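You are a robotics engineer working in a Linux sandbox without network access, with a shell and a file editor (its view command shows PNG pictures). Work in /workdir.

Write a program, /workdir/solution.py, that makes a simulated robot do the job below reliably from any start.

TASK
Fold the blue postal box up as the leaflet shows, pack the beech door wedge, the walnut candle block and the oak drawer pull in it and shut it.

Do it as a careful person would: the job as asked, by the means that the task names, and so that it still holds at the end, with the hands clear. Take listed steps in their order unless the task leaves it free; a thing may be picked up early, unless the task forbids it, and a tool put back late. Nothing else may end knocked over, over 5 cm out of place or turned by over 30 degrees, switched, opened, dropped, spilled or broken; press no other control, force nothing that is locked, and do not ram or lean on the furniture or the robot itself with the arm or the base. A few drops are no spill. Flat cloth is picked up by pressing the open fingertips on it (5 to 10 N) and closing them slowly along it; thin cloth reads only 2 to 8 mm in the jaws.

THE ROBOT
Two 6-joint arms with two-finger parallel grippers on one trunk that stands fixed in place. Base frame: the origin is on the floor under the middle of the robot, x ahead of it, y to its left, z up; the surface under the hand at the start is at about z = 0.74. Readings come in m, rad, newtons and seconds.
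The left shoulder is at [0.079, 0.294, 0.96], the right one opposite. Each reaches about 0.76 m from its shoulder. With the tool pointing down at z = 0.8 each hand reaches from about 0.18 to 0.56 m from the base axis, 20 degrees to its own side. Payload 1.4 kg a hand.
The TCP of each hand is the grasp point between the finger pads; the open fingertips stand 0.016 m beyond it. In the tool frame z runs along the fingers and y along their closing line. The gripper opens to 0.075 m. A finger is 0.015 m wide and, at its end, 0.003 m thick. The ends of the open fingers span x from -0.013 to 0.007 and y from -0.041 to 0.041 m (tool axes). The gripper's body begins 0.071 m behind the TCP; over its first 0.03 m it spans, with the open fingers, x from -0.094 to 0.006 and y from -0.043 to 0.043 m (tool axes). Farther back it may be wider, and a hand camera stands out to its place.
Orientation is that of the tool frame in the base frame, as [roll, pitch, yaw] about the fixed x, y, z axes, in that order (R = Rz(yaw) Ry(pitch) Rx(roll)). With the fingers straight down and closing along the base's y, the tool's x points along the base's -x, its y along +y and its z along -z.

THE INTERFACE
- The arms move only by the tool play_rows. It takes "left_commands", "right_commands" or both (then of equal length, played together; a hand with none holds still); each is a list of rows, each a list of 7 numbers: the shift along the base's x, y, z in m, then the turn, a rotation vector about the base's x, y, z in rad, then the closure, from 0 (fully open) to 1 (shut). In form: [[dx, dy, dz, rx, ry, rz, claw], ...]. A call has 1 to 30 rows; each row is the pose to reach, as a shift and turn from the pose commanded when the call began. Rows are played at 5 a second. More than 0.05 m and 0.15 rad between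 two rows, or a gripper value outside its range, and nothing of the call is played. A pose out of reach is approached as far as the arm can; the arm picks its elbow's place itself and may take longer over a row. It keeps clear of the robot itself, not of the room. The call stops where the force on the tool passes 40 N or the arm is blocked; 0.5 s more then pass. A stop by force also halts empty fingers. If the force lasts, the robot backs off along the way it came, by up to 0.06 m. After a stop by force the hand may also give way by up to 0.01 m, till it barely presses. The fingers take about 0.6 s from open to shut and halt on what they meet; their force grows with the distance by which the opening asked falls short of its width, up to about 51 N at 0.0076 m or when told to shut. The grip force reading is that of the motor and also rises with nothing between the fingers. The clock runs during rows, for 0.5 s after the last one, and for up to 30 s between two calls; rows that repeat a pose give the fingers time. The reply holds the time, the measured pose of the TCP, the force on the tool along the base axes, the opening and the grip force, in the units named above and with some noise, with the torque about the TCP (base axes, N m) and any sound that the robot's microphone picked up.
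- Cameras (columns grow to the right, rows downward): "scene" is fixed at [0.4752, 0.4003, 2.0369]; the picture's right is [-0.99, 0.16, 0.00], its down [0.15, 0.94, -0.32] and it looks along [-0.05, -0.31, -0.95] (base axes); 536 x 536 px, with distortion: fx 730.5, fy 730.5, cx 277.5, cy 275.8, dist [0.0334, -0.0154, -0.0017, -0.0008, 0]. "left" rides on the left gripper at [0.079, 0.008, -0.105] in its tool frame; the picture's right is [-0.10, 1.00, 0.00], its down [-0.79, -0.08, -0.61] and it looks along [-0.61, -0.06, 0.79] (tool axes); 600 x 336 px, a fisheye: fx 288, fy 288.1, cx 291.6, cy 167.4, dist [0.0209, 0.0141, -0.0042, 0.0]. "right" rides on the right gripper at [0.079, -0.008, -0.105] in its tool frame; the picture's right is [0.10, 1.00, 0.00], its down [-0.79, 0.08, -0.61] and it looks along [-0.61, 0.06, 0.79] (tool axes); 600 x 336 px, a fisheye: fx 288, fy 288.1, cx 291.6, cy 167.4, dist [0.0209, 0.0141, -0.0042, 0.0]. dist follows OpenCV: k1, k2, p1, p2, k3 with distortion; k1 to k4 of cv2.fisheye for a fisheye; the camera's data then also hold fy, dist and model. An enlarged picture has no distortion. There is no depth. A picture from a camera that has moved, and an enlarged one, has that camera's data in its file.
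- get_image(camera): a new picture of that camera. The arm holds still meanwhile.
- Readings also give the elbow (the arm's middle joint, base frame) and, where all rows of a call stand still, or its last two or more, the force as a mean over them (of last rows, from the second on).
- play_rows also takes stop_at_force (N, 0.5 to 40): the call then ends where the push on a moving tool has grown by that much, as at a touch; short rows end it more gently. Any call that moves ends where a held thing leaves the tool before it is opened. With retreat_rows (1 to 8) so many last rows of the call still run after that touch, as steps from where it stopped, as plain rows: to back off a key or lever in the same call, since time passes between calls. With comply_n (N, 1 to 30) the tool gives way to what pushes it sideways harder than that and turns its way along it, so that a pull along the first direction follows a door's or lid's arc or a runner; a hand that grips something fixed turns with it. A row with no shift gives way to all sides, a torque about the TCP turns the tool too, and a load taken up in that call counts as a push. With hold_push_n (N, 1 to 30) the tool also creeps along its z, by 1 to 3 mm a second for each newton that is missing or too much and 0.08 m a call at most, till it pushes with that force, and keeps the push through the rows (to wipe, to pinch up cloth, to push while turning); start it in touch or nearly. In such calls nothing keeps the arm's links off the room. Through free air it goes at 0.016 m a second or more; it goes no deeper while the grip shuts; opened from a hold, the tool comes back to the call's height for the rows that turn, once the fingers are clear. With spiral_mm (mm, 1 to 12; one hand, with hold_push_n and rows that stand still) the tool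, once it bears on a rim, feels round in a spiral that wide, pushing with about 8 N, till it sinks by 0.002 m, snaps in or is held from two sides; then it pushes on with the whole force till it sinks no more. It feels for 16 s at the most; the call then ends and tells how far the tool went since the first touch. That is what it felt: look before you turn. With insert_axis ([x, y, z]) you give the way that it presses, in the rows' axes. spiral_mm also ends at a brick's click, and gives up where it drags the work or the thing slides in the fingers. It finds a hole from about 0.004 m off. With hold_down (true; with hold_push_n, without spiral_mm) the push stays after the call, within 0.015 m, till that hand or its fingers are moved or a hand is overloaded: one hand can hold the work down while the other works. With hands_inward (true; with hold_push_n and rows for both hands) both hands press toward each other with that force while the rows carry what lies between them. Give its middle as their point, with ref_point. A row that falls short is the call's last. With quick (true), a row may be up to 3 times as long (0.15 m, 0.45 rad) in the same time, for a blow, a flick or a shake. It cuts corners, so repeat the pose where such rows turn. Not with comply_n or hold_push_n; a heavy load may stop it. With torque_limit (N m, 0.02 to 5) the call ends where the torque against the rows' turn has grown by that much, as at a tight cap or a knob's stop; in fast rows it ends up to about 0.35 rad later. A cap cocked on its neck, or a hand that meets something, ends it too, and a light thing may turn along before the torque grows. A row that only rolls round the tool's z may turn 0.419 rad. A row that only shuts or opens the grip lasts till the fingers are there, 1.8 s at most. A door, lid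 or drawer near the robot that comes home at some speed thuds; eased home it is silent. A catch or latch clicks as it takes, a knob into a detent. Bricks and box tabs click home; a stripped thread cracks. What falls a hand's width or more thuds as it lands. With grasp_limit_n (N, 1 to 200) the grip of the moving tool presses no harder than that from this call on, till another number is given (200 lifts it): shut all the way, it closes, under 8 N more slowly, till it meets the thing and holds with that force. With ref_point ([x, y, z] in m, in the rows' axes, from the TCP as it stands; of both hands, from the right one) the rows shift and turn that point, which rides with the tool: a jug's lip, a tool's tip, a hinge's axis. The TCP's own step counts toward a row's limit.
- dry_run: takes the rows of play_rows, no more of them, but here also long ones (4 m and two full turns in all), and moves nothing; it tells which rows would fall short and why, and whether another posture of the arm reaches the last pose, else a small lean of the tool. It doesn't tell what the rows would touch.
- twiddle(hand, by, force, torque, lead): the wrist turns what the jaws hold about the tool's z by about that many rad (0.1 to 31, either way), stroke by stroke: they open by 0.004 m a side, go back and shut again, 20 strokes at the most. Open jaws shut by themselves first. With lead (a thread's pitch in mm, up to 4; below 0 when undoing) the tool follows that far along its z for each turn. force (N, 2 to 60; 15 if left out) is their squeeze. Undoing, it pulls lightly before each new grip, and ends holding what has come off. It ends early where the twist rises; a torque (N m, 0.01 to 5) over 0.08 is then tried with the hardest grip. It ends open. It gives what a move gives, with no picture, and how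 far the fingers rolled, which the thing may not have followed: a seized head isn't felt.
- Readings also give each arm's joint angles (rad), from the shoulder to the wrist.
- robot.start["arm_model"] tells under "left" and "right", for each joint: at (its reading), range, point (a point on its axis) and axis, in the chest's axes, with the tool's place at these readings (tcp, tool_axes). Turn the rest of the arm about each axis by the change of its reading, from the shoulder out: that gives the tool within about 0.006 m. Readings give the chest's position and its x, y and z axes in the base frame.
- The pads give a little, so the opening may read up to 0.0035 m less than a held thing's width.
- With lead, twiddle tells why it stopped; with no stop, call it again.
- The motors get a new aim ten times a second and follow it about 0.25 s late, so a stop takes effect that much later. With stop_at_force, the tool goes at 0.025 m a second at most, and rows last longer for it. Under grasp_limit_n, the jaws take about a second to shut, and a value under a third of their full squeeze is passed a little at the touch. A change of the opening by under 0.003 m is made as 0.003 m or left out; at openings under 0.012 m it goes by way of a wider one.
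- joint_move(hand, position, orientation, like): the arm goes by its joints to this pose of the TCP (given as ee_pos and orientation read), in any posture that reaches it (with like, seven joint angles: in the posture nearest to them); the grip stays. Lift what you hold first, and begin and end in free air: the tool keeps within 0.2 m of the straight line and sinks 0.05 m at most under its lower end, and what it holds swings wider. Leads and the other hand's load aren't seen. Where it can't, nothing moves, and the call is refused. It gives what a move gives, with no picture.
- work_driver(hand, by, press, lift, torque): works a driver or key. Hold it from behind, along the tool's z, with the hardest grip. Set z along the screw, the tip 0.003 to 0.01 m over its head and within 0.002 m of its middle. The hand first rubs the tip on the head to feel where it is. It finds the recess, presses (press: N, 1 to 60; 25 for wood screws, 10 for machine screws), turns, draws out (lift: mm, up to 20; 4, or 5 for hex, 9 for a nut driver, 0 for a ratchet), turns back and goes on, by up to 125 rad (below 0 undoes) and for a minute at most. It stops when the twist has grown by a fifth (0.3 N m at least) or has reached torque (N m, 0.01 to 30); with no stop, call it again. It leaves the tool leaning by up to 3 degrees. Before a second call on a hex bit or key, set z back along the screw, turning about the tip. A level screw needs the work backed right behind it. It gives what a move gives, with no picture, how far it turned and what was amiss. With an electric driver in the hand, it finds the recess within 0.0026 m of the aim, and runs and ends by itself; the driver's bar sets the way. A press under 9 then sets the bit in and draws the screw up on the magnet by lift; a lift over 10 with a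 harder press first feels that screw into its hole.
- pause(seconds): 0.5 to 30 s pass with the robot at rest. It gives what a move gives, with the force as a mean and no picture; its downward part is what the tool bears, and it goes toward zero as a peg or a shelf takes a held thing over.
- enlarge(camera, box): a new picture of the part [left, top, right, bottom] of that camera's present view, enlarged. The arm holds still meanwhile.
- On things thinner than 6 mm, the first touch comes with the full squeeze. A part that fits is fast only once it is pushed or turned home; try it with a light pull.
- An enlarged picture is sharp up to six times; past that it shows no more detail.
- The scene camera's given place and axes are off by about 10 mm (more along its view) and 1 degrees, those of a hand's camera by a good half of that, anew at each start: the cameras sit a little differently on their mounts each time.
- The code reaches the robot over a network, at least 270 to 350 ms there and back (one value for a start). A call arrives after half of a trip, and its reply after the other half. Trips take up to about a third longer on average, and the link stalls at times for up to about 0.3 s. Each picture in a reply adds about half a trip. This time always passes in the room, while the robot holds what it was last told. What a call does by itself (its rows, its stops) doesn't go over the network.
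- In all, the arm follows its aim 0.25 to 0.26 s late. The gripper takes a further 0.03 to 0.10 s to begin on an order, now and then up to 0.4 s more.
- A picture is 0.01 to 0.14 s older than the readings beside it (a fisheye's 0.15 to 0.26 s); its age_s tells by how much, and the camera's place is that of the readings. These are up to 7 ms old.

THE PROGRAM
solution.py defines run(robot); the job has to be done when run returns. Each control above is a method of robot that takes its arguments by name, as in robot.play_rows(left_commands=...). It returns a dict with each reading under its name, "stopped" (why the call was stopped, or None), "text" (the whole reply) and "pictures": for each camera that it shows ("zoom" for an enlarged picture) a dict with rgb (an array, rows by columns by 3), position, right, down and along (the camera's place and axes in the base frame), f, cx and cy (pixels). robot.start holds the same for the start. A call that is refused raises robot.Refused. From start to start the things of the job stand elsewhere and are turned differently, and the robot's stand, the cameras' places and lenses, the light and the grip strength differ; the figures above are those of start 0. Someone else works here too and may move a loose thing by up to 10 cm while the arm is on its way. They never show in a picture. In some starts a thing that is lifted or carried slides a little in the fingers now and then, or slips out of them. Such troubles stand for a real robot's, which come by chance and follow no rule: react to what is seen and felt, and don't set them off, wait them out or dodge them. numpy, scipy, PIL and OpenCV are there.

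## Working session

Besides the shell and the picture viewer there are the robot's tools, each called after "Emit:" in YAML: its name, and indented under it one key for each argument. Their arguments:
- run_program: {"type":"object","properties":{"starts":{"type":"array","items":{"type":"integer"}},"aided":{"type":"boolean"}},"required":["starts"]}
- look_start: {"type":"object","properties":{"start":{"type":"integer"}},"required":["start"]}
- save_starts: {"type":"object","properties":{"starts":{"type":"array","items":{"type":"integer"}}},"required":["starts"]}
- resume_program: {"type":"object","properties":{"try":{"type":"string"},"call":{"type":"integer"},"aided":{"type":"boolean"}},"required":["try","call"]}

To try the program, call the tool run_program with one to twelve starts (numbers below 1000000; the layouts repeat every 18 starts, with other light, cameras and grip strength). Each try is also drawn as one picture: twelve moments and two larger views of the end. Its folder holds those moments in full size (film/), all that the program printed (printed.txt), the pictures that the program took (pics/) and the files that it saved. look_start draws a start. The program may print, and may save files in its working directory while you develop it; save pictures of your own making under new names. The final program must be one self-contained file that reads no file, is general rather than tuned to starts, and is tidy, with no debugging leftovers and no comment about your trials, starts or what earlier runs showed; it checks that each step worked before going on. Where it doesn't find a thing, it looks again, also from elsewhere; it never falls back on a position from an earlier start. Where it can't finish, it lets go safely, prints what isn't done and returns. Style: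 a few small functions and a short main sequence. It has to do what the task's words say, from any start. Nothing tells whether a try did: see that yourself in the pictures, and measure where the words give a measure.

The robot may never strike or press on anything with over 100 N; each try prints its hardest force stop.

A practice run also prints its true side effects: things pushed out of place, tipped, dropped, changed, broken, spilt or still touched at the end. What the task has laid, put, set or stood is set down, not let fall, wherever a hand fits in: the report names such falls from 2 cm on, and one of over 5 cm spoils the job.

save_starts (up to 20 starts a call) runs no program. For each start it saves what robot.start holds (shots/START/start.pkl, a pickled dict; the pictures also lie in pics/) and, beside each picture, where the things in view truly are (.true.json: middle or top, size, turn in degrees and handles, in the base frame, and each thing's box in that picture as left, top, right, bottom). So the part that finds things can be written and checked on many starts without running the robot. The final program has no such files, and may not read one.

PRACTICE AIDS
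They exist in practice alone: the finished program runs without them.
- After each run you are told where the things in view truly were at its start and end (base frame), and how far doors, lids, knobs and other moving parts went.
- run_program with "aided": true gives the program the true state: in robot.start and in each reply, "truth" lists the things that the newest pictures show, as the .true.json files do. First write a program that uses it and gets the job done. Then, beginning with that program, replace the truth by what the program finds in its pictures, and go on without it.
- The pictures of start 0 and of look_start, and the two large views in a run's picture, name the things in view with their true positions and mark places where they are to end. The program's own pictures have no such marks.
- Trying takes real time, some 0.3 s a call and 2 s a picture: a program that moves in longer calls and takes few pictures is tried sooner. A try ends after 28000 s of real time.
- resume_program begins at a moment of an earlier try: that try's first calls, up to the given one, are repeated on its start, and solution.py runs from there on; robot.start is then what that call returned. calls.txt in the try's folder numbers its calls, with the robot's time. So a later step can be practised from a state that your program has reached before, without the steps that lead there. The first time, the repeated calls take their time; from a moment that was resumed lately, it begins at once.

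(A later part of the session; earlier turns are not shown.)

```bash
cd /workdir; cat src/e_see.py src/f_move.py
```

```text
# ---------------------------------------------------------------- finding things on the table

TABLE_MIDDLE, TABLE_SPAN = np.array([0.52, 0, 0]), np.array([0.42, 0.66, np.pi])


def grid(span, step):
    return np.stack(np.meshgrid(*[d * np.arange(-round(s / d), round(s / d) + 1) for s, d in zip(span, step)]), -1).reshape(-1, 3)


def search(score, places, step, rounds=4, keep=6):
    """The place (x, y, yaw) with the best score, sought on ever finer grids round the best of some places."""
    for k in range(1, rounds + 2):
        scores = np.concatenate([score(flat_pose(*part.T)) for part in np.array_split(places, len(places) // 4000 + 1)])
        best = places[np.argsort(-scores)[:keep]]
        places = np.unique((best[:, None] + grid(np.ones(3), np.ones(3)) * step / 2 ** k).reshape(-1, 3).round(5), axis=0)
    return flat_pose(*best[0]), scores.max()


def place_of(T):
    return np.r_[T[:2, 3], azimuth(T[:3, 0])]


def find_box(views, box, middle=TABLE_MIDDLE, span=TABLE_SPAN):
    """Where a box folded like this one covers the most blue and the least wood."""
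    flat = np.stack(np.meshgrid(np.arange(-0.13, 0.14, 0.026), np.arange(-0.18, 0.33, 0.025), 0), -1).reshape(-1, 3)
    points = np.vstack([apply(inv(box.T) @ T, flat[(flat[:, :2] @ sides[:, :2].T < sides[:, 2]).all(1)])
                        for T, sides in zip(box.frames(), BOUNDS)])

    def score(T):
        return sum(np.nansum(view.read(view.card, apply(T, points)), -1) for view in views) / len(points)
    step = np.array([0.03, 0.03, rad(12)])
    T, share = search(score, middle + grid(span, step), step)
    return Box(T, box.angles) if share > 0.2 else None


LEAFLET_FACE = pose(about(0, -rad(30)))
DRAWINGS = np.array([[x, 0, z] for z in (0.14, 0.225) for x in (-0.152, -0.051, 0.051, 0.152)] + [[-0.101, 0, 0.05], [0.101, 0, 0.05]])


def find_leaflet(view):
    """The block that the leaflet's stand fills, if it is found by the bluish drawings on its face."""
    drawings = apply(LEAFLET_FACE, DRAWINGS)
    paper = apply(LEAFLET_FACE, DRAWINGS[:, None] + [[-0.04, 0, 0.038], [0.04, 0, 0.038], [-0.048, 0, -0.035], [0.048, 0, -0.035]])
    hue = blurred(view.hue, 0.008 / view.grain(flat_pose(*TABLE_MIDDLE)[:3, 3]))

    def score(T):
        around = view.read(hue, apply(T, paper.reshape(-1, 3))).reshape(len(T), -1, 4)
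        stands_out = view.read(hue, apply(T, drawings)) - np.sort(around, -1)[..., 2]
        return np.nansum(stands_out.clip(-0.05, [0.12] * 8 + [0.4] * 2), -1)
    step = np.array([0.025, 0.025, rad(8)])
    places = TABLE_MIDDLE + grid(TABLE_SPAN + [0.06, 0.1, 0], step) + 0.15 * X
    facing = ((view.T[:3, 3] - flat_pose(*places.T)[:, :3, 3]) * (flat_pose(*places.T) @ LEAFLET_FACE)[:, :3, 1]).sum(1) < 0
    T, match = search(score, places[facing], step, keep=20)
    log("leaflet", place_of(T), match)
    return [(T @ LEAFLET_FACE, np.array([-0.215, 0, 0]), np.array([0.215, 0.17, 0.305]))] if match > 0.5 else []


SIZES = {"beech": (0.1, 0.032, 0.028), "walnut": (0.054, 0.054, 0.028), "oak": (0.1, 0.022, 0.028)}
CUBE = np.array([[x, y, z] for x in (-0.5, 0.5) for y in (-0.5, 0.5) for z in (0, 1)])
CUBE_EDGES = np.array([(a, a + d) for a in range(8) for d in (1, 2, 4) if not a & d])


def item_corners(name):
    corners = CUBE * SIZES[name]
    if name == "beech":
        corners[[5, 7], 2] = 0.005
    if name == "oak":
        corners[::2, 2] = 0.013
    return corners


def item_match(view, name, T):
    """How well an item's outline at poses T parts its colour from the ground: 1 at the best."""
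    corners = apply(T, item_corners(name))
    a, b = corners[:, CUBE_EDGES[:, 0]], corners[:, CUBE_EDGES[:, 1]]
    across = np.cross(a - view.T[:3, 3], b - view.T[:3, 3])
    sides = across @ np.swapaxes(corners - view.T[:3, 3], 1, 2)
    outward = (sides.max(-1) < 1e-9) * 1.0 - (sides.min(-1) > -1e-9)
    length = np.linalg.norm(across, axis=-1) * np.abs(outward)
    order = np.argsort(-length)[:, :7, None]
    a, b, across = (np.take_along_axis(v, order, 1)[:, :, None] for v in (a, b, unit(across) * outward[..., None]))
    points = a + (b - a) * np.linspace(0.12, 0.88, 5)[:, None]
    across = across * np.maximum(1.3 * view.grain(points), 0.0015)[..., None]
    image = view.brown if name == "walnut" else view.yellow
    inner, outer = view.read(image, points - across), view.read(image, points + across).clip(0)
    step = np.tanh(4 * (inner - outer) / (np.abs(inner) + outer + 0.03))
    length = np.take_along_axis(length, order[..., 0], 1)
    return (np.nan_to_num(step).mean(-1) * length).sum(-1) / (np.where(np.isnan(step), 0.3, 1).mean(-1) * length).sum(-1)


def past_walls(view, box, point):
    """The view, with the colours of wood left out where the box's panels stand before a point."""
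    for k, T in enumerate(box.frames()):
        if np.prod(apply(inv(T), [point + 0.014 * Z, view.T[:3, 3]])[:, 2]) < 0:
            shape = np.int32(hull(project(view.picture, view.T, apply(T, EDGES[OWNERS == k, :3]))))
            for image in (view.yellow, view.brown):
                cv2.fillConvexPoly(image, shape, np.nan)
    return view


def fit_item(views, name, middle, span, taken=()):
    """The pose within a span of some place, and off the blocks taken, at which an item matches the views best, and its match in each."""
    step = np.array([0.006, 0.006, rad(12)])
    places = middle + grid(np.minimum(span, [1, 1, np.pi / {"beech": 1, "oak": 2, "walnut": 4}[name]]), step)
    places = places[gaps((flat_pose(*places.T)[:, :3, 3], 0), taken) > 0.008]
    T, _ = search(lambda T: sum(item_match(view, name, T) for view in views), places, step, 3, 20)
    return T, [item_match(view, name, T[None])[0] for view in views]


def like_wood(name, lighter, redder, yellower):
    """How like an item's wood a colour is that differs so much from the bench round it, in logarithms."""
    if name == "walnut":
        return ramp(lighter, -0.25, -0.5) * ramp(redder, 0, 0.08)
    if name == "oak":
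        return ramp(lighter, -0.9, -0.5) * ramp(yellower, 0.2, 0.35)
    return ramp(lighter, 0.08, 0.25) * ramp(yellower - 0.4 * redder, 0, 0.06) * ramp(yellower + 0.5 * redder, 0.42, 0.3)


def from_above(view, height):
    """Points of a level plane over the table, their lightness, redness and yellowness, and which have the bench's colour."""
    x, y = np.meshgrid(*[np.arange(m - s, m + s, 0.004) for m, s in zip(TABLE_MIDDLE[:2], TABLE_SPAN + 0.06)])
    top = np.stack([x, y, TABLE + height + 0 * x], -1)
    r, g, b = (np.log(np.nan_to_num(view.read(colour, top)) + 2) for colour in view.colours)
    bench = (np.abs(r - g - 0.18) < 0.12) & (np.abs(g - b - 0.21) < 0.13) & (np.abs(r - 2 * g + b + 0.02) < 0.1)
    return top, np.stack([g, r - g, g - b], -1), np.float32(bench & (g > np.median(np.r_[g[bench], 5]) - 0.45))


def hull(points):
    return cv2.convexHull(np.float32(points[:, :2]))[:, 0].astype(float)


def inside(polygon, points):
    """How far points lie inside a convex polygon."""
    inward = unit(np.roll(polygon, -1, 0) - polygon)[:, ::-1] * [-1, 1]
    return (points[..., :2] @ inward.T - (polygon * inward).sum(1)).min(-1)


def find_table(view, known):
    """The outline of the table round some points that are known to be on it."""
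    top, _, bench = from_above(view, 0)
    within = inside(hull(known), top)
    broad = (blurred(bench, 2.5) > 0.85) & (within > -0.13)
    labels = cv2.connectedComponents(np.uint8(broad | (within > 0)))[1]
    return cv2.approxPolyDP(np.float32(hull(top[labels == labels.flat[within.argmax()]])), 0.004, True)[:, 0].astype(float)


def spot_item(view, name, taken):
    """The pose of an item on the bench, off the blocks taken, or None."""
    top, tones, bench = from_above(view, 0.02)
    share = blurred(bench, 12)
    ground = blurred(tones * bench[..., None], 12) / (share[..., None] + 1e-6)
    alike = like_wood(name, *cv2.split(tones - ground)) * (tones[..., 1] + tones[..., 2] > 0.2)
    likely = (blurred(alike, 3) - 1.6 * blurred(alike, 14)) * ramp(share, 0.15, 0.45) * (gaps((top, 0), taken) > 0.012)
    found = []
    for _ in range(3):
        spot, strength = top[np.unravel_index(likely.argmax(), likely.shape)], likely.max()
        likely[np.linalg.norm(top - spot, axis=-1) < 0.07] = 0
        T, (match,) = fit_item([view], name, spot * [1, 1, 0], [0.024, 0.024, np.pi])
        found.append((strength * match, T))
    log("item", name, np.round([f[0] for f in found], 2))
    score, T = max(found, key=lambda f: f[0])
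    return T if score > 0.1 else None


# ---------------------------------------------------------------- following the box

def outline(view, box, names):
    """Points of these panels' edges where a view should show blue card end: their places, the way out, their panels."""
    frames = box.frames()
    eye = apply(inv(frames), view.T[None, :3, 3])[:, 0]
    face = CARD * (eye[:, 2] > CARD / 2)
    picked = np.isin(OWNERS, [NAMES.index(name) for name in names])
    edges, owners = EDGES[picked], OWNERS[picked]
    T = frames[owners]
    points = apply(T, np.c_[edges[:, :2], face[owners]][:, None])[:, 0]
    outward = (T[:, :3, :3] @ edges[:, 3:6, None])[..., 0]
    across = view.across(points, np.cross(T[:, :3, 2], outward), outward)
    grain, sight = view.grain(points), view.T[:3, 3] - points

    def card_behind(aside):
        """How far behind each point the line of sight a little beside it first meets card."""
        rays = apply(inv(frames), points + aside * grain[:, None] * across) - eye[:, None]
        share = (face - eye[:, 2])[:, None] / (rays[..., 2] + 1e-12)
        met = (((eye[:, None] + share[..., None] * rays)[..., :2] @ np.swapaxes(BOUNDS[..., :2], 1, 2)) < BOUNDS[:, None, :, 2]).all(-1)
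        return (np.where(met & (share > 0), share, np.inf).min(0) - 1) * np.linalg.norm(sight, axis=1)
    inner, outer = card_behind(-2.5), card_behind(2.5)
    strip = edges[:, 6] * CARD * (outward * unit(sight)).sum(1) / grain
    clear = (inner > -0.008) & np.isfinite(inner) & (np.isinf(outer) | (outer > 0.008) & (strip > 2))
    clear &= np.isfinite(view.read(view.hue, points))
    return points[clear], across[clear] * grain[clear, None], owners[clear]


def blue_ends(view, points, across, reach):
    """How many pixels beyond each point the blue ends; nan where it doesn't within reach."""
    steps = np.arange(-reach - 3, reach + 3.01, 0.5)
    pixels = project(view.picture, view.T, points[:, None] + across[:, None] * steps[:, None])
    blue, hue = sample(view.blue, pixels), sample(view.hue, pixels)
    before, fall, after = (blue[:, k:k - 12] - blue[:, k + 4:k - 8] for k in (3, 4, 5))
    ends = (hue[:, 1:-11] > 0.14) & (np.minimum(hue[:, 9:-3], hue[:, 11:-1]) < -0.02) & (fall > 6) & (fall >= before) & (fall > after)
    offsets = np.where(ends, steps[6:-6] + 0.25 * (before - after) / np.minimum(before - 2 * fall + after, -1e-6), np.inf)
    nearest = offsets[np.arange(len(points)), np.abs(offsets).argmin(1)]
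    return np.where(np.isfinite(nearest), nearest, np.nan)


def fit_box(views, box, spread, reaches, names=NAMES):
    """Moves the box (x, y, yaw), its creases and the cameras, each by about its spread, till edges and pictures agree.

    Gives the box, the views, the covariance of all these figures, and each edge point's panel and misfit."""
    spread = np.r_[spread, np.repeat([view.doubt for view in views], 3)]
    x, seen, now = np.zeros(len(spread)), [copy(view) for view in views], box
    for reach in reaches:
        creases = np.array([now.T @ now.crease(name) for name in NAMES[1:]])
        rows, offsets, panels = [], [], []
        for k, view in enumerate(seen):
            points, across, owners = outline(view, now, names)
            pull, cameras = across / (across ** 2).sum(1, keepdims=True), np.zeros((len(points), len(views), 6))
            cameras[:, k] = -np.c_[pull, np.cross(points - view.T[:3, 3], pull)]
            folds = -(np.cross(points[:, None] - creases[:, :3, 3], pull[:, None]) * creases[:, :3, 1]).sum(-1) * MOVES[owners]
            rows.append(np.c_[pull[:, :2], np.cross(points - now.T[:3, 3], pull)[:, 2], folds, cameras.reshape(-1, 6 * len(views))])
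            offsets.append(blue_ends(view, points, across, reach))
            panels.append(owners)
        rows, offsets = np.vstack(rows), np.concatenate(offsets)
        misfit = offsets
        for _ in range(5):
            weights = np.nan_to_num(1 / (1 + (4 * misfit / reach) ** 2)) / max(1, reach / 3) ** 2
            doubt = inv((rows.T * weights) @ rows + np.diag(spread ** -2.0))
            change = doubt @ ((rows.T * weights) @ np.nan_to_num(offsets) - x / spread ** 2)
            misfit = offsets - rows @ change
        x += change
        now = Box(flat_pose(*place_of(box.T) + x[:3]), {name: box.angles[name] + by for name, by in zip(NAMES[1:], x[3:])})
        for view, first, by in zip(seen, views, x[2 + len(NAMES):].reshape(-1, 6)):
            view.T = pose(turn(by[3:]) @ first.T[:3, :3], first.T[:3, 3] + by[:3])
    return now, seen, doubt, np.concatenate(panels), misfit


def sight_blank(view, blank):
    """The true pose of a camera that sees the flat blank, and the root of its certainty; None if nothing fits."""
    rough = find_box([view], blank, place_of(blank.T), [0.06, 0.06, rad(12)])
    if rough is None:
        return None
    _, (seen,), doubt, _, misfit = fit_box([view], rough, np.full(2 + len(NAMES), 1e-6), (24, 16, 10, 6, 4, 3, 2))
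    log("sight", len(misfit), (np.abs(misfit) < 1).sum(), np.nanmedian(np.abs(misfit)))
    if (np.abs(misfit) < 1).sum() < 50 or np.nanmedian(np.abs(misfit)) > 0.4:
        return None
    axes = np.kron(np.eye(2), seen.T[:3, :3])
    doubt = axes.T @ doubt[-6:, -6:] @ axes * 0.5 + np.diag(np.repeat([0.0005, 0.002], 3) ** 2)
    return blank.T @ inv(rough.T) @ seen.T, np.linalg.cholesky(inv(doubt)).T


def edge_match(views, box, names):
    """How many points of these panels' edges the views bear out, less some for those they speak against."""
    total = 0
    for view in views:
        points, across, _ = outline(view, box, names)
        inner, outer = (view.read(view.card, points + side * across) for side in (-4, 3))
        off = blue_ends(view, points, across, 3)
        total += np.where(np.isnan(off), -0.4 * ((inner < -0.5) | (outer > 0.5)), 1 - (off / 4) ** 2).sum()
    return total


def track(views, box, guesses, locked):
    """The box as the views show it, and the share of its edges that fit; guesses tell at what other angles it may be."""
    unsure = {name for guess in guesses for name in guess}
    moving = {name for crease in unsure for name in family(crease)}
    loose = {name for name in NAMES if abs(box.angles[name]) > 0.08 and name not in locked} | unsure
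    spread = np.r_[0.015, 0.015, 0.08, [rad(4 if name in loose else 0.7) for name in NAMES[1:]]]
    now, seen = fit_box(views, box.folded(locked), np.r_[spread[:3], spread[3:] / 3], (24, 14, 8, 5), set(NAMES) - moving)[:2]
    now = now.folded(max(guesses, default={}, key=lambda guess: edge_match(seen, now.folded(guess), moving)
                         - 2 * sum(abs(guess[name] - box.angles[name]) for name in guess)))
    now, _, _, _, misfit = fit_box(views, now, spread, (8, 5, 3, 2))
    return now, (np.abs(misfit) < 1.5).sum() / (len(misfit) + 30)


# ---------------------------------------------------------------- measuring the arms

FINGER_ENDS = np.array([[0.0055, -0.039, -0.002], [0.0055, 0.039, -0.002]])


def fingertip_pixels(arm, pictures):
    """The open fingers' grey ends, which stay put while blue card and wood move behind them."""
    colour = np.percentile([np.abs(p["rgb"][..., 2] - p["rgb"][..., 0].astype(float)) for p in pictures], 70, axis=0)
    ends = []
    for x, y in project(pictures[0], arm.mount, FINGER_ENDS).astype(int):
        patch = cv2.resize(colour[y - 30:y + 40, x - 35:x + 35], None, fx=4, fy=4, interpolation=cv2.INTER_CUBIC)
        _, labels, stats, _ = cv2.connectedComponentsWithStats(np.uint8(patch < np.percentile(patch, 60) / 2))
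        rows, columns = np.nonzero(labels == 1 + stats[1:, 4].argmax())
        top = rows < rows.min() + 6
        ends.append([x - 35 + (columns[top].mean() + 0.5) / 4 - 0.5, y - 30 + rows.min() / 4 - 0.5])
    return np.array(ends)


def fit_arms(tours, blank):
    """The blank's pose and the arms' errors with which all their views of it agree, and the mean misfit."""
    def misfit(x):
        seen_from = inv(flat_pose(*x[:3]))
        out = [x[3:], (x[:3] - blank) / [0.04, 0.04, 0.05]]
        for (arm, (sights, picture, pixels)), error in zip(tours.items(), x[3:].reshape(-1, 6, 6) * ARM_SPREAD):
            q, way, seen, root = (np.array(column) for column in zip(*sights))
            mount = arm.mount @ small_pose(error[2])
            off = inv(seen) @ seen_from @ arm.tip(q, way, error) @ mount
            out.append((root @ np.c_[off[:, :3, 3], turn_of(off[:, :3, :3])][..., None]).ravel())
            out.append((project(picture, mount, FINGER_ENDS) - pixels).ravel() / 0.4)
        return np.concatenate(out)
    x, scale = np.r_[blank, np.zeros(36 * len(tours))], np.r_[0.01, 0.01, 0.02, np.ones(36 * len(tours))]
    for loss in ("soft_l1", "cauchy"):
        fit = least_squares(misfit, x, loss=loss, f_scale=2.5, max_nfev=20, x_scale=scale)
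        x = fit.x
    log("fit", fit.cost, len(fit.fun), fit.x[:3], np.abs(fit.fun).max(), np.flatnonzero(np.abs(fit.fun) > 4))
    return flat_pose(*fit.x[:3]), fit.x[3:].reshape(-1, 6, 6) * ARM_SPREAD, fit.cost / len(fit.fun)


# ---------------------------------------------------------------- moving

def between(A, B, fractions):
    s = np.asarray(fractions)[:, None]
    return pose(turn(s * turn_of(B[:3, :3] @ A[:3, :3].T)) @ A[:3, :3], A[:3, 3] + s * (B[:3, 3] - A[:3, 3]))


def timed(poses, forces, speed):
    """Poses a row apart along a way through the given ones, and their places among those.

    A repeated pose lasts a row, and a force is built up gently."""
    lengths = [max(np.linalg.norm(B[:3, 3] - A[:3, 3]) / speed, np.linalg.norm(turn_of(B[:3, :3] @ A[:3, :3].T))
                   / min(0.55, 8 * speed), 0.2 * np.allclose(A, B), 1e-6) for A, B in zip(poses, poses[1:])]
    marks = np.r_[0, np.cumsum(np.maximum(lengths, np.diff(np.sqrt(np.linalg.norm(forces, axis=1) + 1)) / 2.5))]
    steps = np.r_[np.ones(int(np.ceil(marks[-1] * 5 - 0.4))), 0.4]
    times = np.cumsum(steps) / steps.sum() * marks[-1]
    places = np.interp(times, marks, np.arange(len(poses)))
    legs = np.minimum(places.astype(int), len(lengths) - 1)
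    return np.array([between(poses[k], poses[k + 1], [s - k])[0] for k, s in zip(legs, places)]), places


def resampled(values, places):
    return np.array([np.interp(places, np.arange(len(values)), column) for column in np.transpose(values)]).T


class Hands:
    """Both arms, moved in true coordinates."""

    def __init__(self, robot):
        self.robot = robot
        self.arms = self.left, self.right = Arm(robot.start, "left"), Arm(robot.start, "right")
        self.clicks, self.astray = 0, set()

    def take(self, reply):
        for arm in self.arms:
            arm.take(reply)
            if reply.get("stopped"):
                arm.rest()
        if reply.get("stopped") or "out of reach" in reply["text"]:
            self.astray = set(self.arms)
        self.clicks += str(reply.get("heard", "")).count("click")
        return reply

    def play(self, paths, claws=None, pushes=None, **options):
        """Plays joint paths, a row for each entry, for one arm or both."""
        count = max(len(path) for path in paths.values())
        plans = {}
        for arm, path in paths.items():
            index = np.minimum(np.arange(count), len(path) - 1)
            path = np.asarray(path)[index]
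            push = np.broadcast_to((pushes or {}).get(arm, 0.0), (index[-1] + 1, 6))[index]
            aims = np.clip(arm.aims(path) + arm.strain(path, push), *(arm.range + [.004, -.004]).T)
            arm.goal, arm.push = path[-1], push[-1]
            plans[arm] = np.c_[aims, np.broadcast_to((claws or {}).get(arm, arm.claw), index[-1] + 1)[index].clip(0, 1)]
        return self.send(plans, **options)

    def send(self, plans, **options):
        plans = spaced(plans)
        for first in range(0, len(next(iter(plans.values()))), 30):
            part = {arm: plan[first:first + 30] for arm, plan in plans.items()}
            rows = {arm.side + "_commands": arm.rows(plan[:, :6], plan[:, 6]) for arm, plan in part.items()}
            reply = self.robot.play_rows(**rows, **options)
            for arm, plan in part.items():
                arm.aim, arm.claw = plan[-1, :6], plan[-1, 6]
            if self.take(reply)["stopped"]:
                break
        return reply

    def line(self, arm, poses, speed=0.12, width=None, push=np.zeros(3), rest=1, hold=0, **options):
        """Takes the fingertips along straight lines through poses, with an opening and a push at each.

        With hold, the other hand presses down that hard, and against the push."""
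        claw = arm.claw if width is None else 1 - np.asarray(width) / JAW
        extras = np.c_[np.broadcast_to(claw, len(poses)), np.broadcast_to(wrench(push), (len(poses), 6))]
        extras = np.vstack([np.r_[arm.claw, arm.push], extras])
        steps, places = timed([arm.tip(arm.goal), *poses], extras[:, 1:4], speed)
        (path, margin), extras = arm.solve(steps), resampled(extras, places)
        if margin[-1] < -0.02:
            raise Failed("a hand can't reach")
        index = np.minimum(np.arange(len(path) + rest), len(path) - 1)
        paths, pushes = {arm: path[index]}, {arm: extras[index, 1:]}
        if hold:
            other = self.other(arm)
            paths[other], pushes[other] = other.goal + 0 * paths[arm], wrench(pushes[arm][:, :3] * [-0.6, -0.6, 0] - hold * Z)
        return self.play(paths, {arm: extras[index, 0]}, pushes, **options)

    def together(self, ends):
        """Takes both hands at once along short lines, each to a pose with an opening and a push."""
        shares = np.array([0.2, 0.4, 0.6, 0.8, 1, 1])
        return self.play({arm: arm.solve(between(arm.tip(arm.goal), T, shares))[0] for arm, (T, _, _) in ends.items()},
                         {arm: 1 - width / JAW for arm, (_, width, _) in ends.items()},
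                         {arm: arm.push + np.outer(shares, push - arm.push) for arm, (_, _, push) in ends.items()})

    def grip(self, arm, width, **options):
        """Opens or shuts the fingers of a hand that stands still."""
        return self.send({arm: np.tile(np.r_[arm.aim, 1 - np.clip(width / JAW, 0, 1)], (2, 1))}, **options)

    def withdraw(self, arm, by):
        """Takes a hand back from what it touches."""
        T = arm.tip()
        self.line(arm, [T, raised(T, 0.005), backed(raised(T, 0.005), by)], 0.1)

    def swing(self, ways, widths=None):
        """Takes arms through free air by their joints, together, through the given joint angles."""
        ways = {arm: np.vstack([arm.goal, way]) for arm, way in ways.items()}
        fine = np.linspace(0, len(next(iter(ways.values()))) - 1, 121)
        seconds = 1e-6
        for arm, way in ways.items():
            T = arm.read(resampled(way, fine))
            seconds = np.maximum(seconds, np.maximum(
                np.linalg.norm(np.diff(T[:, :3, 3], axis=0), axis=1) / 0.2,
                np.linalg.norm(turn_of(T[1:, :3, :3] @ np.swapaxes(T[:-1, :3, :3], 1, 2)), axis=1) / 0.65))
        steps = np.r_[0.6, np.ones(int(seconds.sum() * 5)), 0.5, 0.2, 0]
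        places = np.interp(np.cumsum(steps) / steps.sum() * seconds.sum(), np.r_[0, np.cumsum(seconds)], fine)
        reply = self.play({arm: resampled(way, places) for arm, way in ways.items()},
                          {arm: 1 - width / JAW for arm, width in (widths or {}).items()})
        if reply["stopped"] and "left the tool" not in reply["stopped"]:
            raise Failed("an arm was stopped on its way")
        for arm in ways:
            self.restate(arm)

    def restate(self, arm):
        """After a stop, tells a hand in free air its aim outright, as the rows only count on from the last one."""
        if arm in self.astray:
            T = arm.read(arm.aim) @ pose(p=-TIP * Z)
            self.take(self.robot.joint_move(hand=arm.side, position=T[:3, 3].tolist(), like=np.insert(arm.aim, 2, 0).tolist(),
                                            orientation=Rotation.from_matrix(T[:3, :3]).as_euler("xyz").tolist()))
            self.astray.discard(arm)

    def other(self, arm):
        return self.left if arm is self.right else self.right

    def settle(self, arm, T, within=0.001, tries=3):
        """Corrects the hand's place in free air till it is within so much of the pose."""
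        for _ in range(tries):
            if np.linalg.norm(arm.tip()[:3, 3] - T[:3, 3]) < within:
                break
            self.send({arm: np.tile(np.r_[arm.nudged(arm.solve(T)[0]), arm.claw], (2, 1))})

    def wait(self, seconds):
        self.take(self.robot.pause(seconds=seconds))

    def picture(self, camera):
        return self.take(self.robot.get_image(camera=camera))["pictures"][camera]

    def enlarged(self, box):
        return self.take(self.robot.enlarge(camera="scene", box=[int(edge) for edge in box]))["pictures"]["zoom"]


def spaced(plans):
    """Puts rows in between wherever a step would be too long for the robot."""
    plans = {arm: np.vstack([np.r_[arm.aim, arm.claw], plan]) for arm, plan in plans.items()}
    need = 0
    for arm, plan in plans.items():
        T = arm.read(plan[:, :6]) @ pose(p=-TIP * Z)
        need = np.maximum.reduce([need + 0 * plan[1:, 0], np.linalg.norm(np.diff(T[:, :3, 3], axis=0), axis=1) / 0.047,
                                  np.linalg.norm(turn_of(T[1:, :3, :3] @ np.swapaxes(T[:-1, :3, :3], 1, 2)), axis=1) / 0.144])
    at = np.concatenate([k + np.arange(1, n + 1) / n for k, n in enumerate(need.astype(int) + 1)])
    return {arm: resampled(plan, at) for arm, plan in plans.items()}
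```

```bash
cd /workdir; cat src/g_shape.py src/h_plan.py src/i_bench.py
```

```text
# ---------------------------------------------------------------- clearances

def beads(a, b, r0, r1, n):
    return np.linspace([*a, r0], [*b, r1], n) / 1e3


# Balls (x, y, z, radius) in the fingertips' frame that fill one finger and the rest of a hand.
FINGER = np.vstack([beads((3.5, 1, -2), (2, 4, -28), 2, 4.5, 3), beads((-3.5, 1, -2), (-22, 4, -28), 2, 4.5, 3),
                    beads((0, 7, -42), (-29, 7, -42), 7.5, 7, 2), beads((-4, 10, -57), (-46, 10, -57), 11, 10, 3),
                    beads((-5, 12, -74), (-85, 12, -76), 12, 11, 4)])
HAND = np.vstack([beads((-7, y, -95), (-79, y, -95), 17, 17, 4) for y in (-28, 0, 28)]
                 + [beads((-44, 0, -124), (-44, 0, -194), 31, 31, 3), beads((-82, 0, -117), (-82, 0, -117), 18, 18, 1),
                    beads((5, 0, -133), (55, 0, -133), 12, 12, 3), beads((85, 0, -130), (85, 0, -130), 21, 21, 1)])
EXTREMES = [3, 11, 14, 19]       # the balls of a hand that stand out farthest
TIPS = 12                        # so many of an arm's balls, the first ones, are meant to touch things
CHEST = (np.eye(4), np.array([-0.16, -0.46, 0.79]), np.array([0.169, 0.46, 0.848]))
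COLUMN = (np.eye(4), np.array([-0.09, -0.08, 0]), np.array([0.09, 0.08, 0.8]))


def hand_balls(width, T, load=Arm.load):
    """Middles and radii of the balls that fill a hand with its fingertips at T."""
    sides = np.tile([1, -1], len(FINGER))[:, None]
    hand = np.vstack([np.repeat(FINGER, 2, 0) * np.c_[sides ** 2, sides, sides ** 2, sides ** 2], HAND, load])
    spread = np.multiply.outer(width, np.vstack([sides * Y / 2, np.zeros((len(hand) - len(sides), 3))]))
    return apply(T, hand[:, :3] + spread), hand[:, 3]


def arm_balls(arm, q, width):
    """Middles and radii of the balls that fill an arm, but for its shoulder."""
    q = q + arm.error[0]
    shoulder, elbow, fore, wrist = np.moveaxis(arm.skeleton(q)[0][..., None, :], -3, 0)
    across = heading(arm.sign * q[..., :1] + np.pi / 2)
    up, out = np.cross(unit(fore - elbow), across), np.cross(unit(wrist - fore), across)
    s = np.linspace(0, 1, 6)[:, None]
    links = np.concatenate([shoulder + (elbow - shoulder) * s[3:], elbow + (fore - elbow) * s + 0.058 * (1 - s) * up,
                            (fore + wrist) / 2, wrist + 0.052 * out], -2)
    hand, radii = hand_balls(width, arm.read(q), arm.load)
    middles = np.concatenate([hand, links], -2)
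    radii = np.r_[radii, np.array([35, 40, 45, 42, 38, 35, 33, 33, 36, 34, 37]) / 1e3]
    return np.float32(apply(arm.footing(arm.error), middles)), np.float32(radii)


def gaps(balls, blocks):
    """How far each ball stays from the nearest of some blocks (pose, low corner, high corner)."""
    middles, radii = balls
    nearest = np.ones(middles.shape[:-1])
    for T, low, high in blocks:
        beyond = np.abs((middles - apply(T, (low + high) / 2)) @ T[:3, :3]) - (high - low) / 2
        nearest = np.minimum(nearest, np.sqrt((np.maximum(beyond, 0) ** 2).sum(-1)))
    return nearest - radii


def ball_gap(a, b):
    """How far two sets of balls stay apart."""
    square = (a[0] ** 2).sum(-1)[..., :, None] + (b[0] ** 2).sum(-1)[..., None, :] - 2 * a[0] @ np.swapaxes(b[0], -1, -2)
    return ((np.sqrt(np.abs(square)) - b[1]).min(-1) - a[1]).min(-1)


def over_table(balls):
    return balls[0][..., 2] - balls[1] - TABLE


# ---------------------------------------------------------------- planning

Stroke = namedtuple("Stroke", "poses widths pushes speed")      # of the fingertips, in the box's frame
Work = namedtuple("Work", "strokes holds press cost how")       # the other hand may press at one of the holds
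Task = namedtuple("Task", "works moving states enough", defaults=((), 0.006))   # states: angles that moving panels pass
Plan = namedtuple("Plan", "room arm work hold")                 # hold: the other hand's pose in the box's frame
AMPLE = 0.02                                                    # more room than this is no better
HOLD, HOVER = 15.0, 0.06                                        # the holding hand's push, and its height before
HOLD_TURNS = np.array([(yaw, toward, lean) for yaw in rad(np.arange(0, 360, 24)) for lean in rad([12, 30, 45])
                       for toward in rad(np.arange(0, 360, 30 if lean > 0.3 else 90))])


def stroke(frame, R, points, widths, pushes=(0, 0, 0), speed=0.08, side=np.zeros(3)):
    """The pad of the finger on that side (with none, the middle) goes through points of a frame."""
    points = np.atleast_2d(points)
    widths = np.broadcast_to(widths, len(points))
    aside = R[..., 1] * np.sign(R[..., 1] @ side)[..., None] * widths[:, None] / 2
    return Stroke(frame @ pose(R, points - aside), widths, wrench(pushes, frame[:3, :3]) + np.zeros((len(points), 6)), speed)


def chain(*strokes):
    return Stroke(*(np.concatenate([s[k] for s in strokes]) for k in range(3)), strokes[0].speed)


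def arc(radius, angles, along=0.0):
    """Points round a crease, in its frame."""
    angles = np.atleast_1d(angles)
    return np.c_[radius * np.cos(angles), along + 0 * angles, radius * np.sin(angles)]


def corner_drop(R):
    """How far the fingertips' lowest corner lies under their middle."""
    return 0.006 * np.abs(R[..., 2, 0])


def elbow_room(arm, T, width, push, things, panels):
    """The balls of an arm at some poses and at its aims for them, and the room that it has, in m or tens of rad."""
    q, margin = arm.solve(T)
    aim = q + arm.strain(q, push)
    balls, aimed = arm_balls(arm, q, width), arm_balls(arm, aim, width)
    margin = np.minimum.reduce([margin, arm.margin(aim), 2.25 - q[..., 2]])
    card = np.minimum(gaps(balls, panels), over_table(balls))[..., TIPS:].min(-1)
    give = np.linalg.norm(aimed[0][..., 0, :] - balls[0][..., 0, :], axis=-1)
    room = np.minimum.reduce([(margin - 0.03) / 10, card + 0.004, gaps(balls, things).min(-1) - 0.008,
                              gaps(aimed, [CHEST]).min(-1) - 0.008, (0.135 - give) / 2])
    return q, np.stack([balls[0], aimed[0]]), balls[1], room


def presses(points):
    """All the poses in which shut fingers may press on some points."""
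    R = leaning(*HOLD_TURNS.T)
    return pose(R, np.array(points)[:, None] + corner_drop(R)[:, None] * Z).reshape(-1, 4, 4)


def best_hold(arm, box, work, things, table, panels, swept):
    """The best of a work's holds, clear of the balls that the other arm sweeps."""
    down, press = box.T @ work.holds, work.press
    cost = 0.006 * (1 + down[:, 2, 2]) + np.linspace(0, 0.002, len(down))
    able = (arm.solve(down)[1] > 0.1) & (inside(table, down[:, :3, 3]) > 0.005)
    best = -1, None
    if not able.any():
        return best
    down, cost = down[able], cost[able]
    _, middles, radii, room = elbow_room(arm, np.stack([down, backed(down, HOVER)]), 0, [[box.T[:3, :3] @ press], [0 * Z]], things, panels)
    room = np.minimum(room.min(0), AMPLE) - cost
    for batch in np.array_split(np.argsort(-room), len(room) // 40 + 1):
        if room[batch[0]] <= best[0] + 0.001:
            break
        apart = np.minimum(ball_gap((middles[:, 0, batch], radii), swept).min(0),
                           ball_gap((middles[0, 1, batch], radii), [part[:len(radii)] for part in swept]))
        score = np.minimum(room[batch], apart - 0.02 - cost[batch])
        if score.max() > best[0]:
            best = score.max(), inv(box.T) @ down[batch[score.argmax()]]
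    return best


def joined(works):
    """The poses, openings and pushes of each work, as arrays."""
    return [np.array([np.concatenate([s[k] for s in work.strokes]) for work in works]) for k in range(3)]


def backing(table, T, pushes):
    """The room that the table's edge leaves to fingertips that press down hard."""
    return np.where(pushes[..., 2] < -10, (inside(table, T[..., :3, 3]) - 0.015) / 2, 1)


def hopes(arms, places, table, works):
    """For each place of the box, the most room that the joints, the table and the robot's chest leave to any of the works."""
    poses, widths, pushes = joined(works)
    best = np.full(len(places), -1.0)
    for arm in arms:
        T = places[:, None, None] @ poses
        q, margin = arm.solve(T)
        room = np.minimum((np.minimum(margin, 2.25 - q[..., 2]) - 0.03) / 10, backing(table, T, pushes))
        room = np.minimum(room, gaps((apply(T, HAND[EXTREMES, :3]), HAND[EXTREMES, 3]), [CHEST]).min(-1) - 0.008)
        best = np.maximum(best, (np.minimum(room.min(-1), AMPLE) - [work.cost for work in works]).max(-1))
    return best


def choose(arms, box, things, table, task):
    """The arm and the way of working that leave the most room, with a hold for the other hand if one is asked for."""
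    works, standing = task.works, box.blocks(set(PANELS) - set(task.moving))
    if not works:
        return Plan(-1, None, None, None)
    passing = standing + [block for angles in task.states for block in box.folded(angles).blocks(task.moving)]
    poses, widths, pushes = joined(works)
    options = []
    for arm in arms:
        q, middles, radii, room = elbow_room(arm, box.T @ poses, widths, wrench(pushes, box.T[:3, :3]), things, standing)
        room = np.minimum(room, backing(table, box.T @ poses, pushes)).min(1)
        room = np.minimum(room, AMPLE) - [work.cost for work in works] - (np.abs(np.diff(q, axis=1)).max((1, 2)) > 2)
        options += [(room[k], arm, work, middles[:, k], radii) for k, work in enumerate(works)]
    best = Plan(-1, None, None, None)
    for room, arm, work, middles, radii in sorted(options, key=lambda option: -option[0])[:12]:
        if room <= max(best.room + 0.002, -0.015):
            break
        hold = None
        if work.holds is not None:
            other = arms[1 - arms.index(arm)]
            held, hold = best_hold(other, box, work, things, table, passing, outstanding(middles, radii))
            room = min(room, held - work.cost)
        if room > best.room:
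            best = Plan(room, arm, work, hold)
    return best


def outstanding(middles, radii, count=7):
    """The balls of a few of an arm's postures, the first one first, that stand for all of them."""
    middles = middles.reshape(-1, len(radii), 3)
    picked = [0]
    for _ in range(count - 1):
        picked.append(np.abs(middles[:, None] - middles[picked]).max((2, 3)).min(1).argmax())
    return middles[picked].reshape(-1, 3), np.tile(radii, count)


def standby(arm):
    """Joint angles with the hand out of the way, on its own side."""
    return arm.solve(pose(upright(np.pi + arm.aside), arm.foot * [1, 1, 0] + 0.26 * heading(arm.aside) + 0.98 * Z))[0]


def route(arms, goals, widths, things, panels, rng):
    """Joint angles for both arms to pass through on the way to their goals, clear of all things and of each other."""
    ends = np.array([[arm.goal for arm in arms], [goals.get(arm, arm.goal) for arm in arms]])
    free = np.array([arm in goals for arm in arms])[:, None]
    away = np.array([standby(arm) for arm in arms])
    best = np.inf, None
    for spread in (0, 0.1, 0.2, 0.3, 0.4, 0.4, 0.6, 0.6):
        count = 60 if spread else 1
        share = np.sort(rng.uniform(-0.3, 1.3, (count, 2, 2, 1)), 1).clip(0, 1) if spread else np.reshape([.3, .6], (1, 2, 1, 1))
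        vias = ends[0] + share * (ends[1] - ends[0])
        vias += free * spread * (rng.uniform(0, 2, (count, 1, 2, 1)) ** 2 / 2 * (away - vias)
                                 + rng.normal(size=(count, 1, 2, 6)) * 0.6 - np.array([0, 1, 1, -2, 0, 0]) / 3)
        ways = np.concatenate([np.broadcast_to(ends[:1], (count, 1, 2, 6)), vias, np.broadcast_to(ends[1:], (count, 1, 2, 6))], 1)
        q = np.concatenate([np.linspace(ways[:, k], ways[:, k + 1], 9, axis=1) for k in range(3)], 1)
        balls = [arm_balls(arm, q[:, :, k], max(arm.width, widths.get(arm, 0))) for k, arm in enumerate(arms)]
        tips = [arm_balls(arm, q[:, :, k], min(arm.width, widths.get(arm, JAW))) for k, arm in enumerate(arms)]
        rooms = [ball_gap(*balls) - 0.02]
        for k, arm in enumerate(arms):
            rooms += [gaps(balls[k], things).min(-1) - 0.01, np.minimum(gaps(balls[k], panels), over_table(balls[k])).min(-1),
                      gaps((tips[k][0][..., :TIPS, :], tips[k][1][:TIPS]), things + panels).min(-1), arm.margin(q[:, :, k]) / 5]
        rooms = np.array(rooms)
        lack = (np.minimum(np.minimum(rooms[..., :1], rooms[..., -1:]) - 0.003, 0.015) - rooms).max((0, 2)).clip(0)
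        cost = 1000 * lack + (np.abs(np.diff(ways, axis=1)) * [2, 2, 1, 1, 1, 1]).max((2, 3)).sum(1)
        if cost.min() < best[0]:
            best = cost.min(), ways[cost.argmin()], lack[cost.argmin()]
        if best[2] < 0.001:
            break
    log("route", spread, best[0], best[2])
    if best[2] > 0.012:
        raise Failed("no free way for the arms")
    return {arm: best[1][1:, k] for k, arm in enumerate(arms) if arm in goals}


# ---------------------------------------------------------------- the bench

HOME = np.array([0.4, 0.0])      # where the middle of the blank is best worked on


def grown(block, by):
    return block[0], block[1] - by, block[2] + by


def item_block(name, T):
    return T, SIZES[name] * np.array([-0.5, -0.5, 0]), SIZES[name] * np.array([0.5, 0.5, 1])


class Bench:
    """The hands, and what is known of the things before them."""

    def __init__(self, robot):
        self.hands = Hands(robot)
        self.scene = np.eye(4)           # takes the scene camera's given pose to its true one
        self.box, self.guesses = Box(flat_pose(*TABLE_MIDDLE)), []      # guesses: angles that the next look may find
        self.locked = {}                 # angles of the creases that the folded walls hold fast
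        self.items, self.packed = {}, {}                                # poses on the table, and in the box
        self.leaflet, self.table, self.mirrors = [], None, [1, -1]
        self.margin = 0.03               # round all things, for as long as the arms' errors aren't known
        self.rng, self.whim = np.random.default_rng(0), 0.001           # whim: how much chance has to say in a plan

    def things(self, but=None):
        blocks = self.leaflet + [item_block(name, T) for name, T in self.items.items() if name != but]
        return [CHEST, COLUMN] + [grown(block, self.margin) for block in blocks]

    def contents(self):
        return [item_block(name, self.box.T @ T) for name, T in self.packed.items()]

    def scene_view(self, points=None, doubt=(0.003, 0.001)):
        """The scene camera's view, enlarged round some points if they are given."""
        picture = self.hands.robot.start["pictures"]["scene"]
        size = np.array(picture["rgb"].shape[1::-1])
        if points is None:
            picture = self.hands.picture("scene")
        else:
            pixels = project(picture, self.scene @ camera_pose(picture), points)
            half = np.clip(np.ptp(pixels, axis=0).max() / 2 + 12, 45, size.min() / 2)
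            middle = np.clip((pixels.min(0) + pixels.max(0)) / 2, half, size - half)
            picture = self.hands.enlarged(np.r_[middle - half, middle + half])
        return View(picture, self.scene @ camera_pose(picture), doubt)

    def hand_view(self, arm):
        self.hands.restate(arm)
        return View(self.hands.picture(arm.side), arm.camera(), (0.0007, 0.003))

    def expect(self, name, likely, low, high):
        """Tells the next look at what angle a crease is likely to rest, and between which ones for sure."""
        self.box.angles[name] = likely
        self.guesses = [{name: angle} for angle in np.arange(low, high, 0.002 / min(depth(name) * len(family(name)), 0.12))]

    def look(self, arm=None):
        """Finds the box's place and angles anew, above all as a hand in free air sees them; gives how far it has moved."""
        views = [self.hand_view(arm)] if arm else []
        views.append(self.scene_view(apply(self.box.T, self.box.corners())))
        box, share = track(views, self.box, self.guesses, self.locked)
        if share < 0.45:
            views.append(self.scene_view())
            rough = find_box(views, self.box, place_of(self.box.T), [0.15, 0.15, rad(48)])
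            box, share = max([(box, share)] + [track(views, rough, self.guesses, self.locked) for _ in [rough] if rough], key=lambda found: found[1])
        if share < 0.2:
            raise Failed("the box isn't to be seen")
        moved = np.abs(apply(inv(self.box.T) @ box.T, self.box.corners()) - self.box.corners()).max()
        self.box, self.guesses = box, []
        return moved

    def travel(self, poses, widths=None):
        """Takes hands through free air to poses, or to joint angles."""
        goals = {arm: arm.solve(T)[0] if np.ndim(T) == 2 else T for arm, T in poses.items()}
        self.hands.swing(route(self.hands.arms, goals, widths or {}, self.things(), self.box.blocks(), self.rng), widths)

    def stand_by(self):
        self.travel({arm: standby(arm) for arm in self.hands.arms})

    def let_go(self):
        """Takes both hands back from whatever they touch, and out of the way."""
        for arm in self.hands.arms:
            if arm.tip()[2, 3] < TABLE + 0.12:
                self.hands.grip(arm, arm.width + 0.012, grasp_limit_n=200)
                with suppress(Failed):
                    self.hands.withdraw(arm, HOVER)
        self.stand_by()

    def plan_at(self, T, task):
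        """The best plan for a task with the box standing at T."""
        return choose(self.hands.arms, Box(T, self.box.angles), self.things(), self.table, task)

    def free_ways(self, starts, ends, slack=0.001):
        """Whether the box can slide in a straight line from each of some places (x, y, yaw) to the other."""
        edges = apply(flat_pose(*np.linspace(starts, ends, 9).T), self.box.edges())
        clear = np.array([gaps((edges, 0.01), [grown(block, -0.01 * (X + Y))]).min(-1) for block in self.things()])
        return (clear >= np.minimum(clear[..., :1], [0] + [0.015] * 7 + [0.025]) - slack).all((0, -1))

    def places(self):
        """Where the box can slide to, what speaks against each place, and the first stop on the way there."""
        here = place_of(self.box.T)
        spots = np.r_[HOME, here[2]] + grid([0.14, 0.27, rad(72)], [0.02, 0.03, rad(12)])
        spots = spots[inside(self.table, apply(flat_pose(*spots.T), self.box.corners(["floor"]))).min(-1) > 0]
        spots = spots[gaps((apply(flat_pose(*spots.T), self.box.corners()), 0), self.things()).min(-1) > 0.015]
        direct = self.free_ways(here, spots)
        stops, ways = spots.copy(), np.where(direct, np.linalg.norm((spots - here) * [1, 1, 0.2], axis=1), np.inf)
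        for k in self.rng.permutation(np.flatnonzero(direct))[:12]:
            onward = 0.15 + ways[k] + np.linalg.norm((spots - spots[k]) * [1, 1, 0.2], axis=1)
            better = np.flatnonzero(onward < ways)
            better = better[self.free_ways(spots[k], spots[better])]
            stops[better], ways[better] = spots[k], onward[better]
        T, stops, ways = (values[ways < np.inf] for values in (flat_pose(*spots.T), flat_pose(*stops.T), ways))
        astray = np.linalg.norm(apply(T, [0.04 * Y])[:, 0, :2] - HOME, axis=1) + 0.2 * np.abs(T[:, 0, 1])
        return T, 0.025 * (ways + astray - astray.min(initial=1)), stops

    def better_place(self, task, room, enough):
        """Where the box is worth sliding next for a task that has so much room now, or None."""
        places, costs, stops = self.places()
        best = min(room + 0.003, enough) - 0.02 * (room < 0), None
        hope = np.minimum(hopes(self.hands.arms, places, self.table, task.works), 0.014) - costs
        for k in np.argsort(-hope)[:50]:
            if hope[k] < best[0] + 0.002:
                break
            there = self.plan_at(places[k], task).room
            if there > room + 0.002 and min(there, 0.014) - costs[k] > best[0]:
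                best = min(there, 0.014) - costs[k], stops[k]
        return best[1]

    def plan(self, task):
        """The best plan for a task, if need be after the box is slid to a better place."""
        task = task._replace(works=[work._replace(cost=work.cost + self.rng.uniform(0, self.whim)) for work in task.works])
        plan = self.plan_at(self.box.T, task)
        for enough in np.minimum(task.enough, [1, 0.001, 0.001, 0.001]):
            log("plan", task.moving[:1], plan.room, describe(plan))
            if plan.room >= enough or (place := self.better_place(task, plan.room, enough)) is None:
                break
            slide(self, place)
            plan = self.plan_at(self.box.T, task)
        if plan.room < -0.006:
            raise Failed("the hands have no room")
        return plan

    def begin(self, plan, gap=0):
        """Brings the working hand to its start, and has the other one press the card down or keep away."""
        arm, other, first = plan.arm, self.hands.other(plan.arm), plan.work.strokes[0]
        aside = standby(other) if plan.hold is None else backed(self.box.T @ plan.hold, HOVER)
        self.travel({arm: self.box.T @ first.poses[0], other: aside}, {arm: first.widths[0], other: gap})
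        if self.look(arm) > 0.03:
            raise Failed("the box has been moved")
        if plan.hold is not None:
            down = self.box.T @ plan.hold
            self.hands.line(other, [raised(backed(down, 0.004), 0.005), down, down, down], 0.06, push=np.outer([0, -1, -5, -10], Z))

    def do(self, arm, s, **options):
        """Makes a stroke; one that ends in free air is taken to its end even after a stop."""
        poses = self.box.T @ s.poses
        reply = self.hands.line(arm, poses, s.speed, s.widths, wrench(s.pushes, self.box.T[:3, :3]), **options)
        if reply["stopped"] and not s.pushes[-1].any():
            self.hands.line(arm, [arm.tip(), poses[-1]], s.speed, s.widths[-1], **options)

    def do_both(self, strokes):
        """Takes both hands at once to the ends of their strokes."""
        self.hands.together({arm: (self.box.T @ s.poses[-1], s.widths[-1], wrench(s.pushes[-1], self.box.T[:3, :3]))
                             for arm, s in strokes.items()})

    def place(self, arm, name, side=0):
        """Where a hand's fingertips are in the frame of a crease: their middle, or the inner (-1) or outer (1) one."""
        T = inv(self.box.T @ self.box.crease(name)) @ arm.tip()
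        return T[:3, 3] + side * T[:3, 1] * np.sign(T[0, 1]) * arm.width / 2 - corner_drop(T[:3, :3]) * Z

    def end(self, plan):
        """Has the holding hand let go, and looks at what has come of the work."""
        if plan.hold is not None:
            self.hands.withdraw(self.hands.other(plan.arm), HOVER)
        self.look(plan.arm)


def box_grips(bench):
    """Ways to take the box along, by a wall or by pressing on its floor: the fingertips' pose, opening and push."""
    box, grips = bench.box, []
    turns = [upright(yaw) @ about(1, pitch) for yaw in (np.pi / 2, -np.pi / 2) for pitch in rad([0, 25, -25])]
    for wall in ("side+", "side-"):
        if box.angles[wall] > rad(70):
            grips += [(box.crease(wall) @ pose(R, arc(0.033, box.angles[wall], along)[0]), 0.028, 0, wall)
                      for R in turns for along in (0, 0.04, -0.04)]
    if not grips:
        grips = [(pose(about(2, yaw) @ R, [u, v, CARD + corner_drop(R)]), 0.06, 13, "floor")
                 for R in turns for yaw in rad([0, 45, 90, 135]) for u, v in ((0, 0), (0.04, 0), (-0.04, 0), (0, 0.04))]
    return [(T, width, press) for T, width, press, held in grips
            if gaps(hand_balls(width, box.T @ T), box.blocks(set(PANELS) - {held}) + bench.contents()).min() > 0.001]


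def slide(bench, goal):
    """Slides the box to another place, unless a look shows that something has got in the way."""
    def way():
        return inv(bench.box.T) @ between(bench.box.T, goal, np.linspace(0, 1, 7))
    review(bench)
    here, works = place_of(bench.box.T), []
    if not bench.free_ways(here, here + wrap(place_of(goal) - here), 0.005):
        return
    for grip, width, press in box_grips(bench):
        poses = np.array([raised(grip, 0.05), *(way() @ grip), raised(way()[-1] @ grip, 0.05)])
        works.append(Work([Stroke(poses, np.full(9, width), wrench(np.outer([0] + [-press] * 7 + [0], Z)), 0.08)],
                          None, None, 0.002 * abs(grip[2, 0]), (grip, width, press)))
    plan = bench.plan(Task(works, NAMES, enough=-1))
    hands, arm, (grip, width, press) = bench.hands, plan.arm, plan.work.how
    bench.begin(plan)
    poses = bench.box.T @ way() @ grip
    hands.line(arm, [raised(poses[0], 0.005), poses[0], poses[0]], 0.07, push=np.outer([0, 0.2, 1], -press * Z))
    if not press:
        hands.grip(arm, 0, grasp_limit_n=15)
    bench.box.T = goal
    hands.line(arm, poses, 0.07, push=press * (0.25 * unit(poses[-1, :3, 3] - poses[0, :3, 3] + 0.01 * Z) - Z))
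    hands.grip(arm, width, grasp_limit_n=200)
    hands.withdraw(arm, 0.05)
    bench.look(arm)
```

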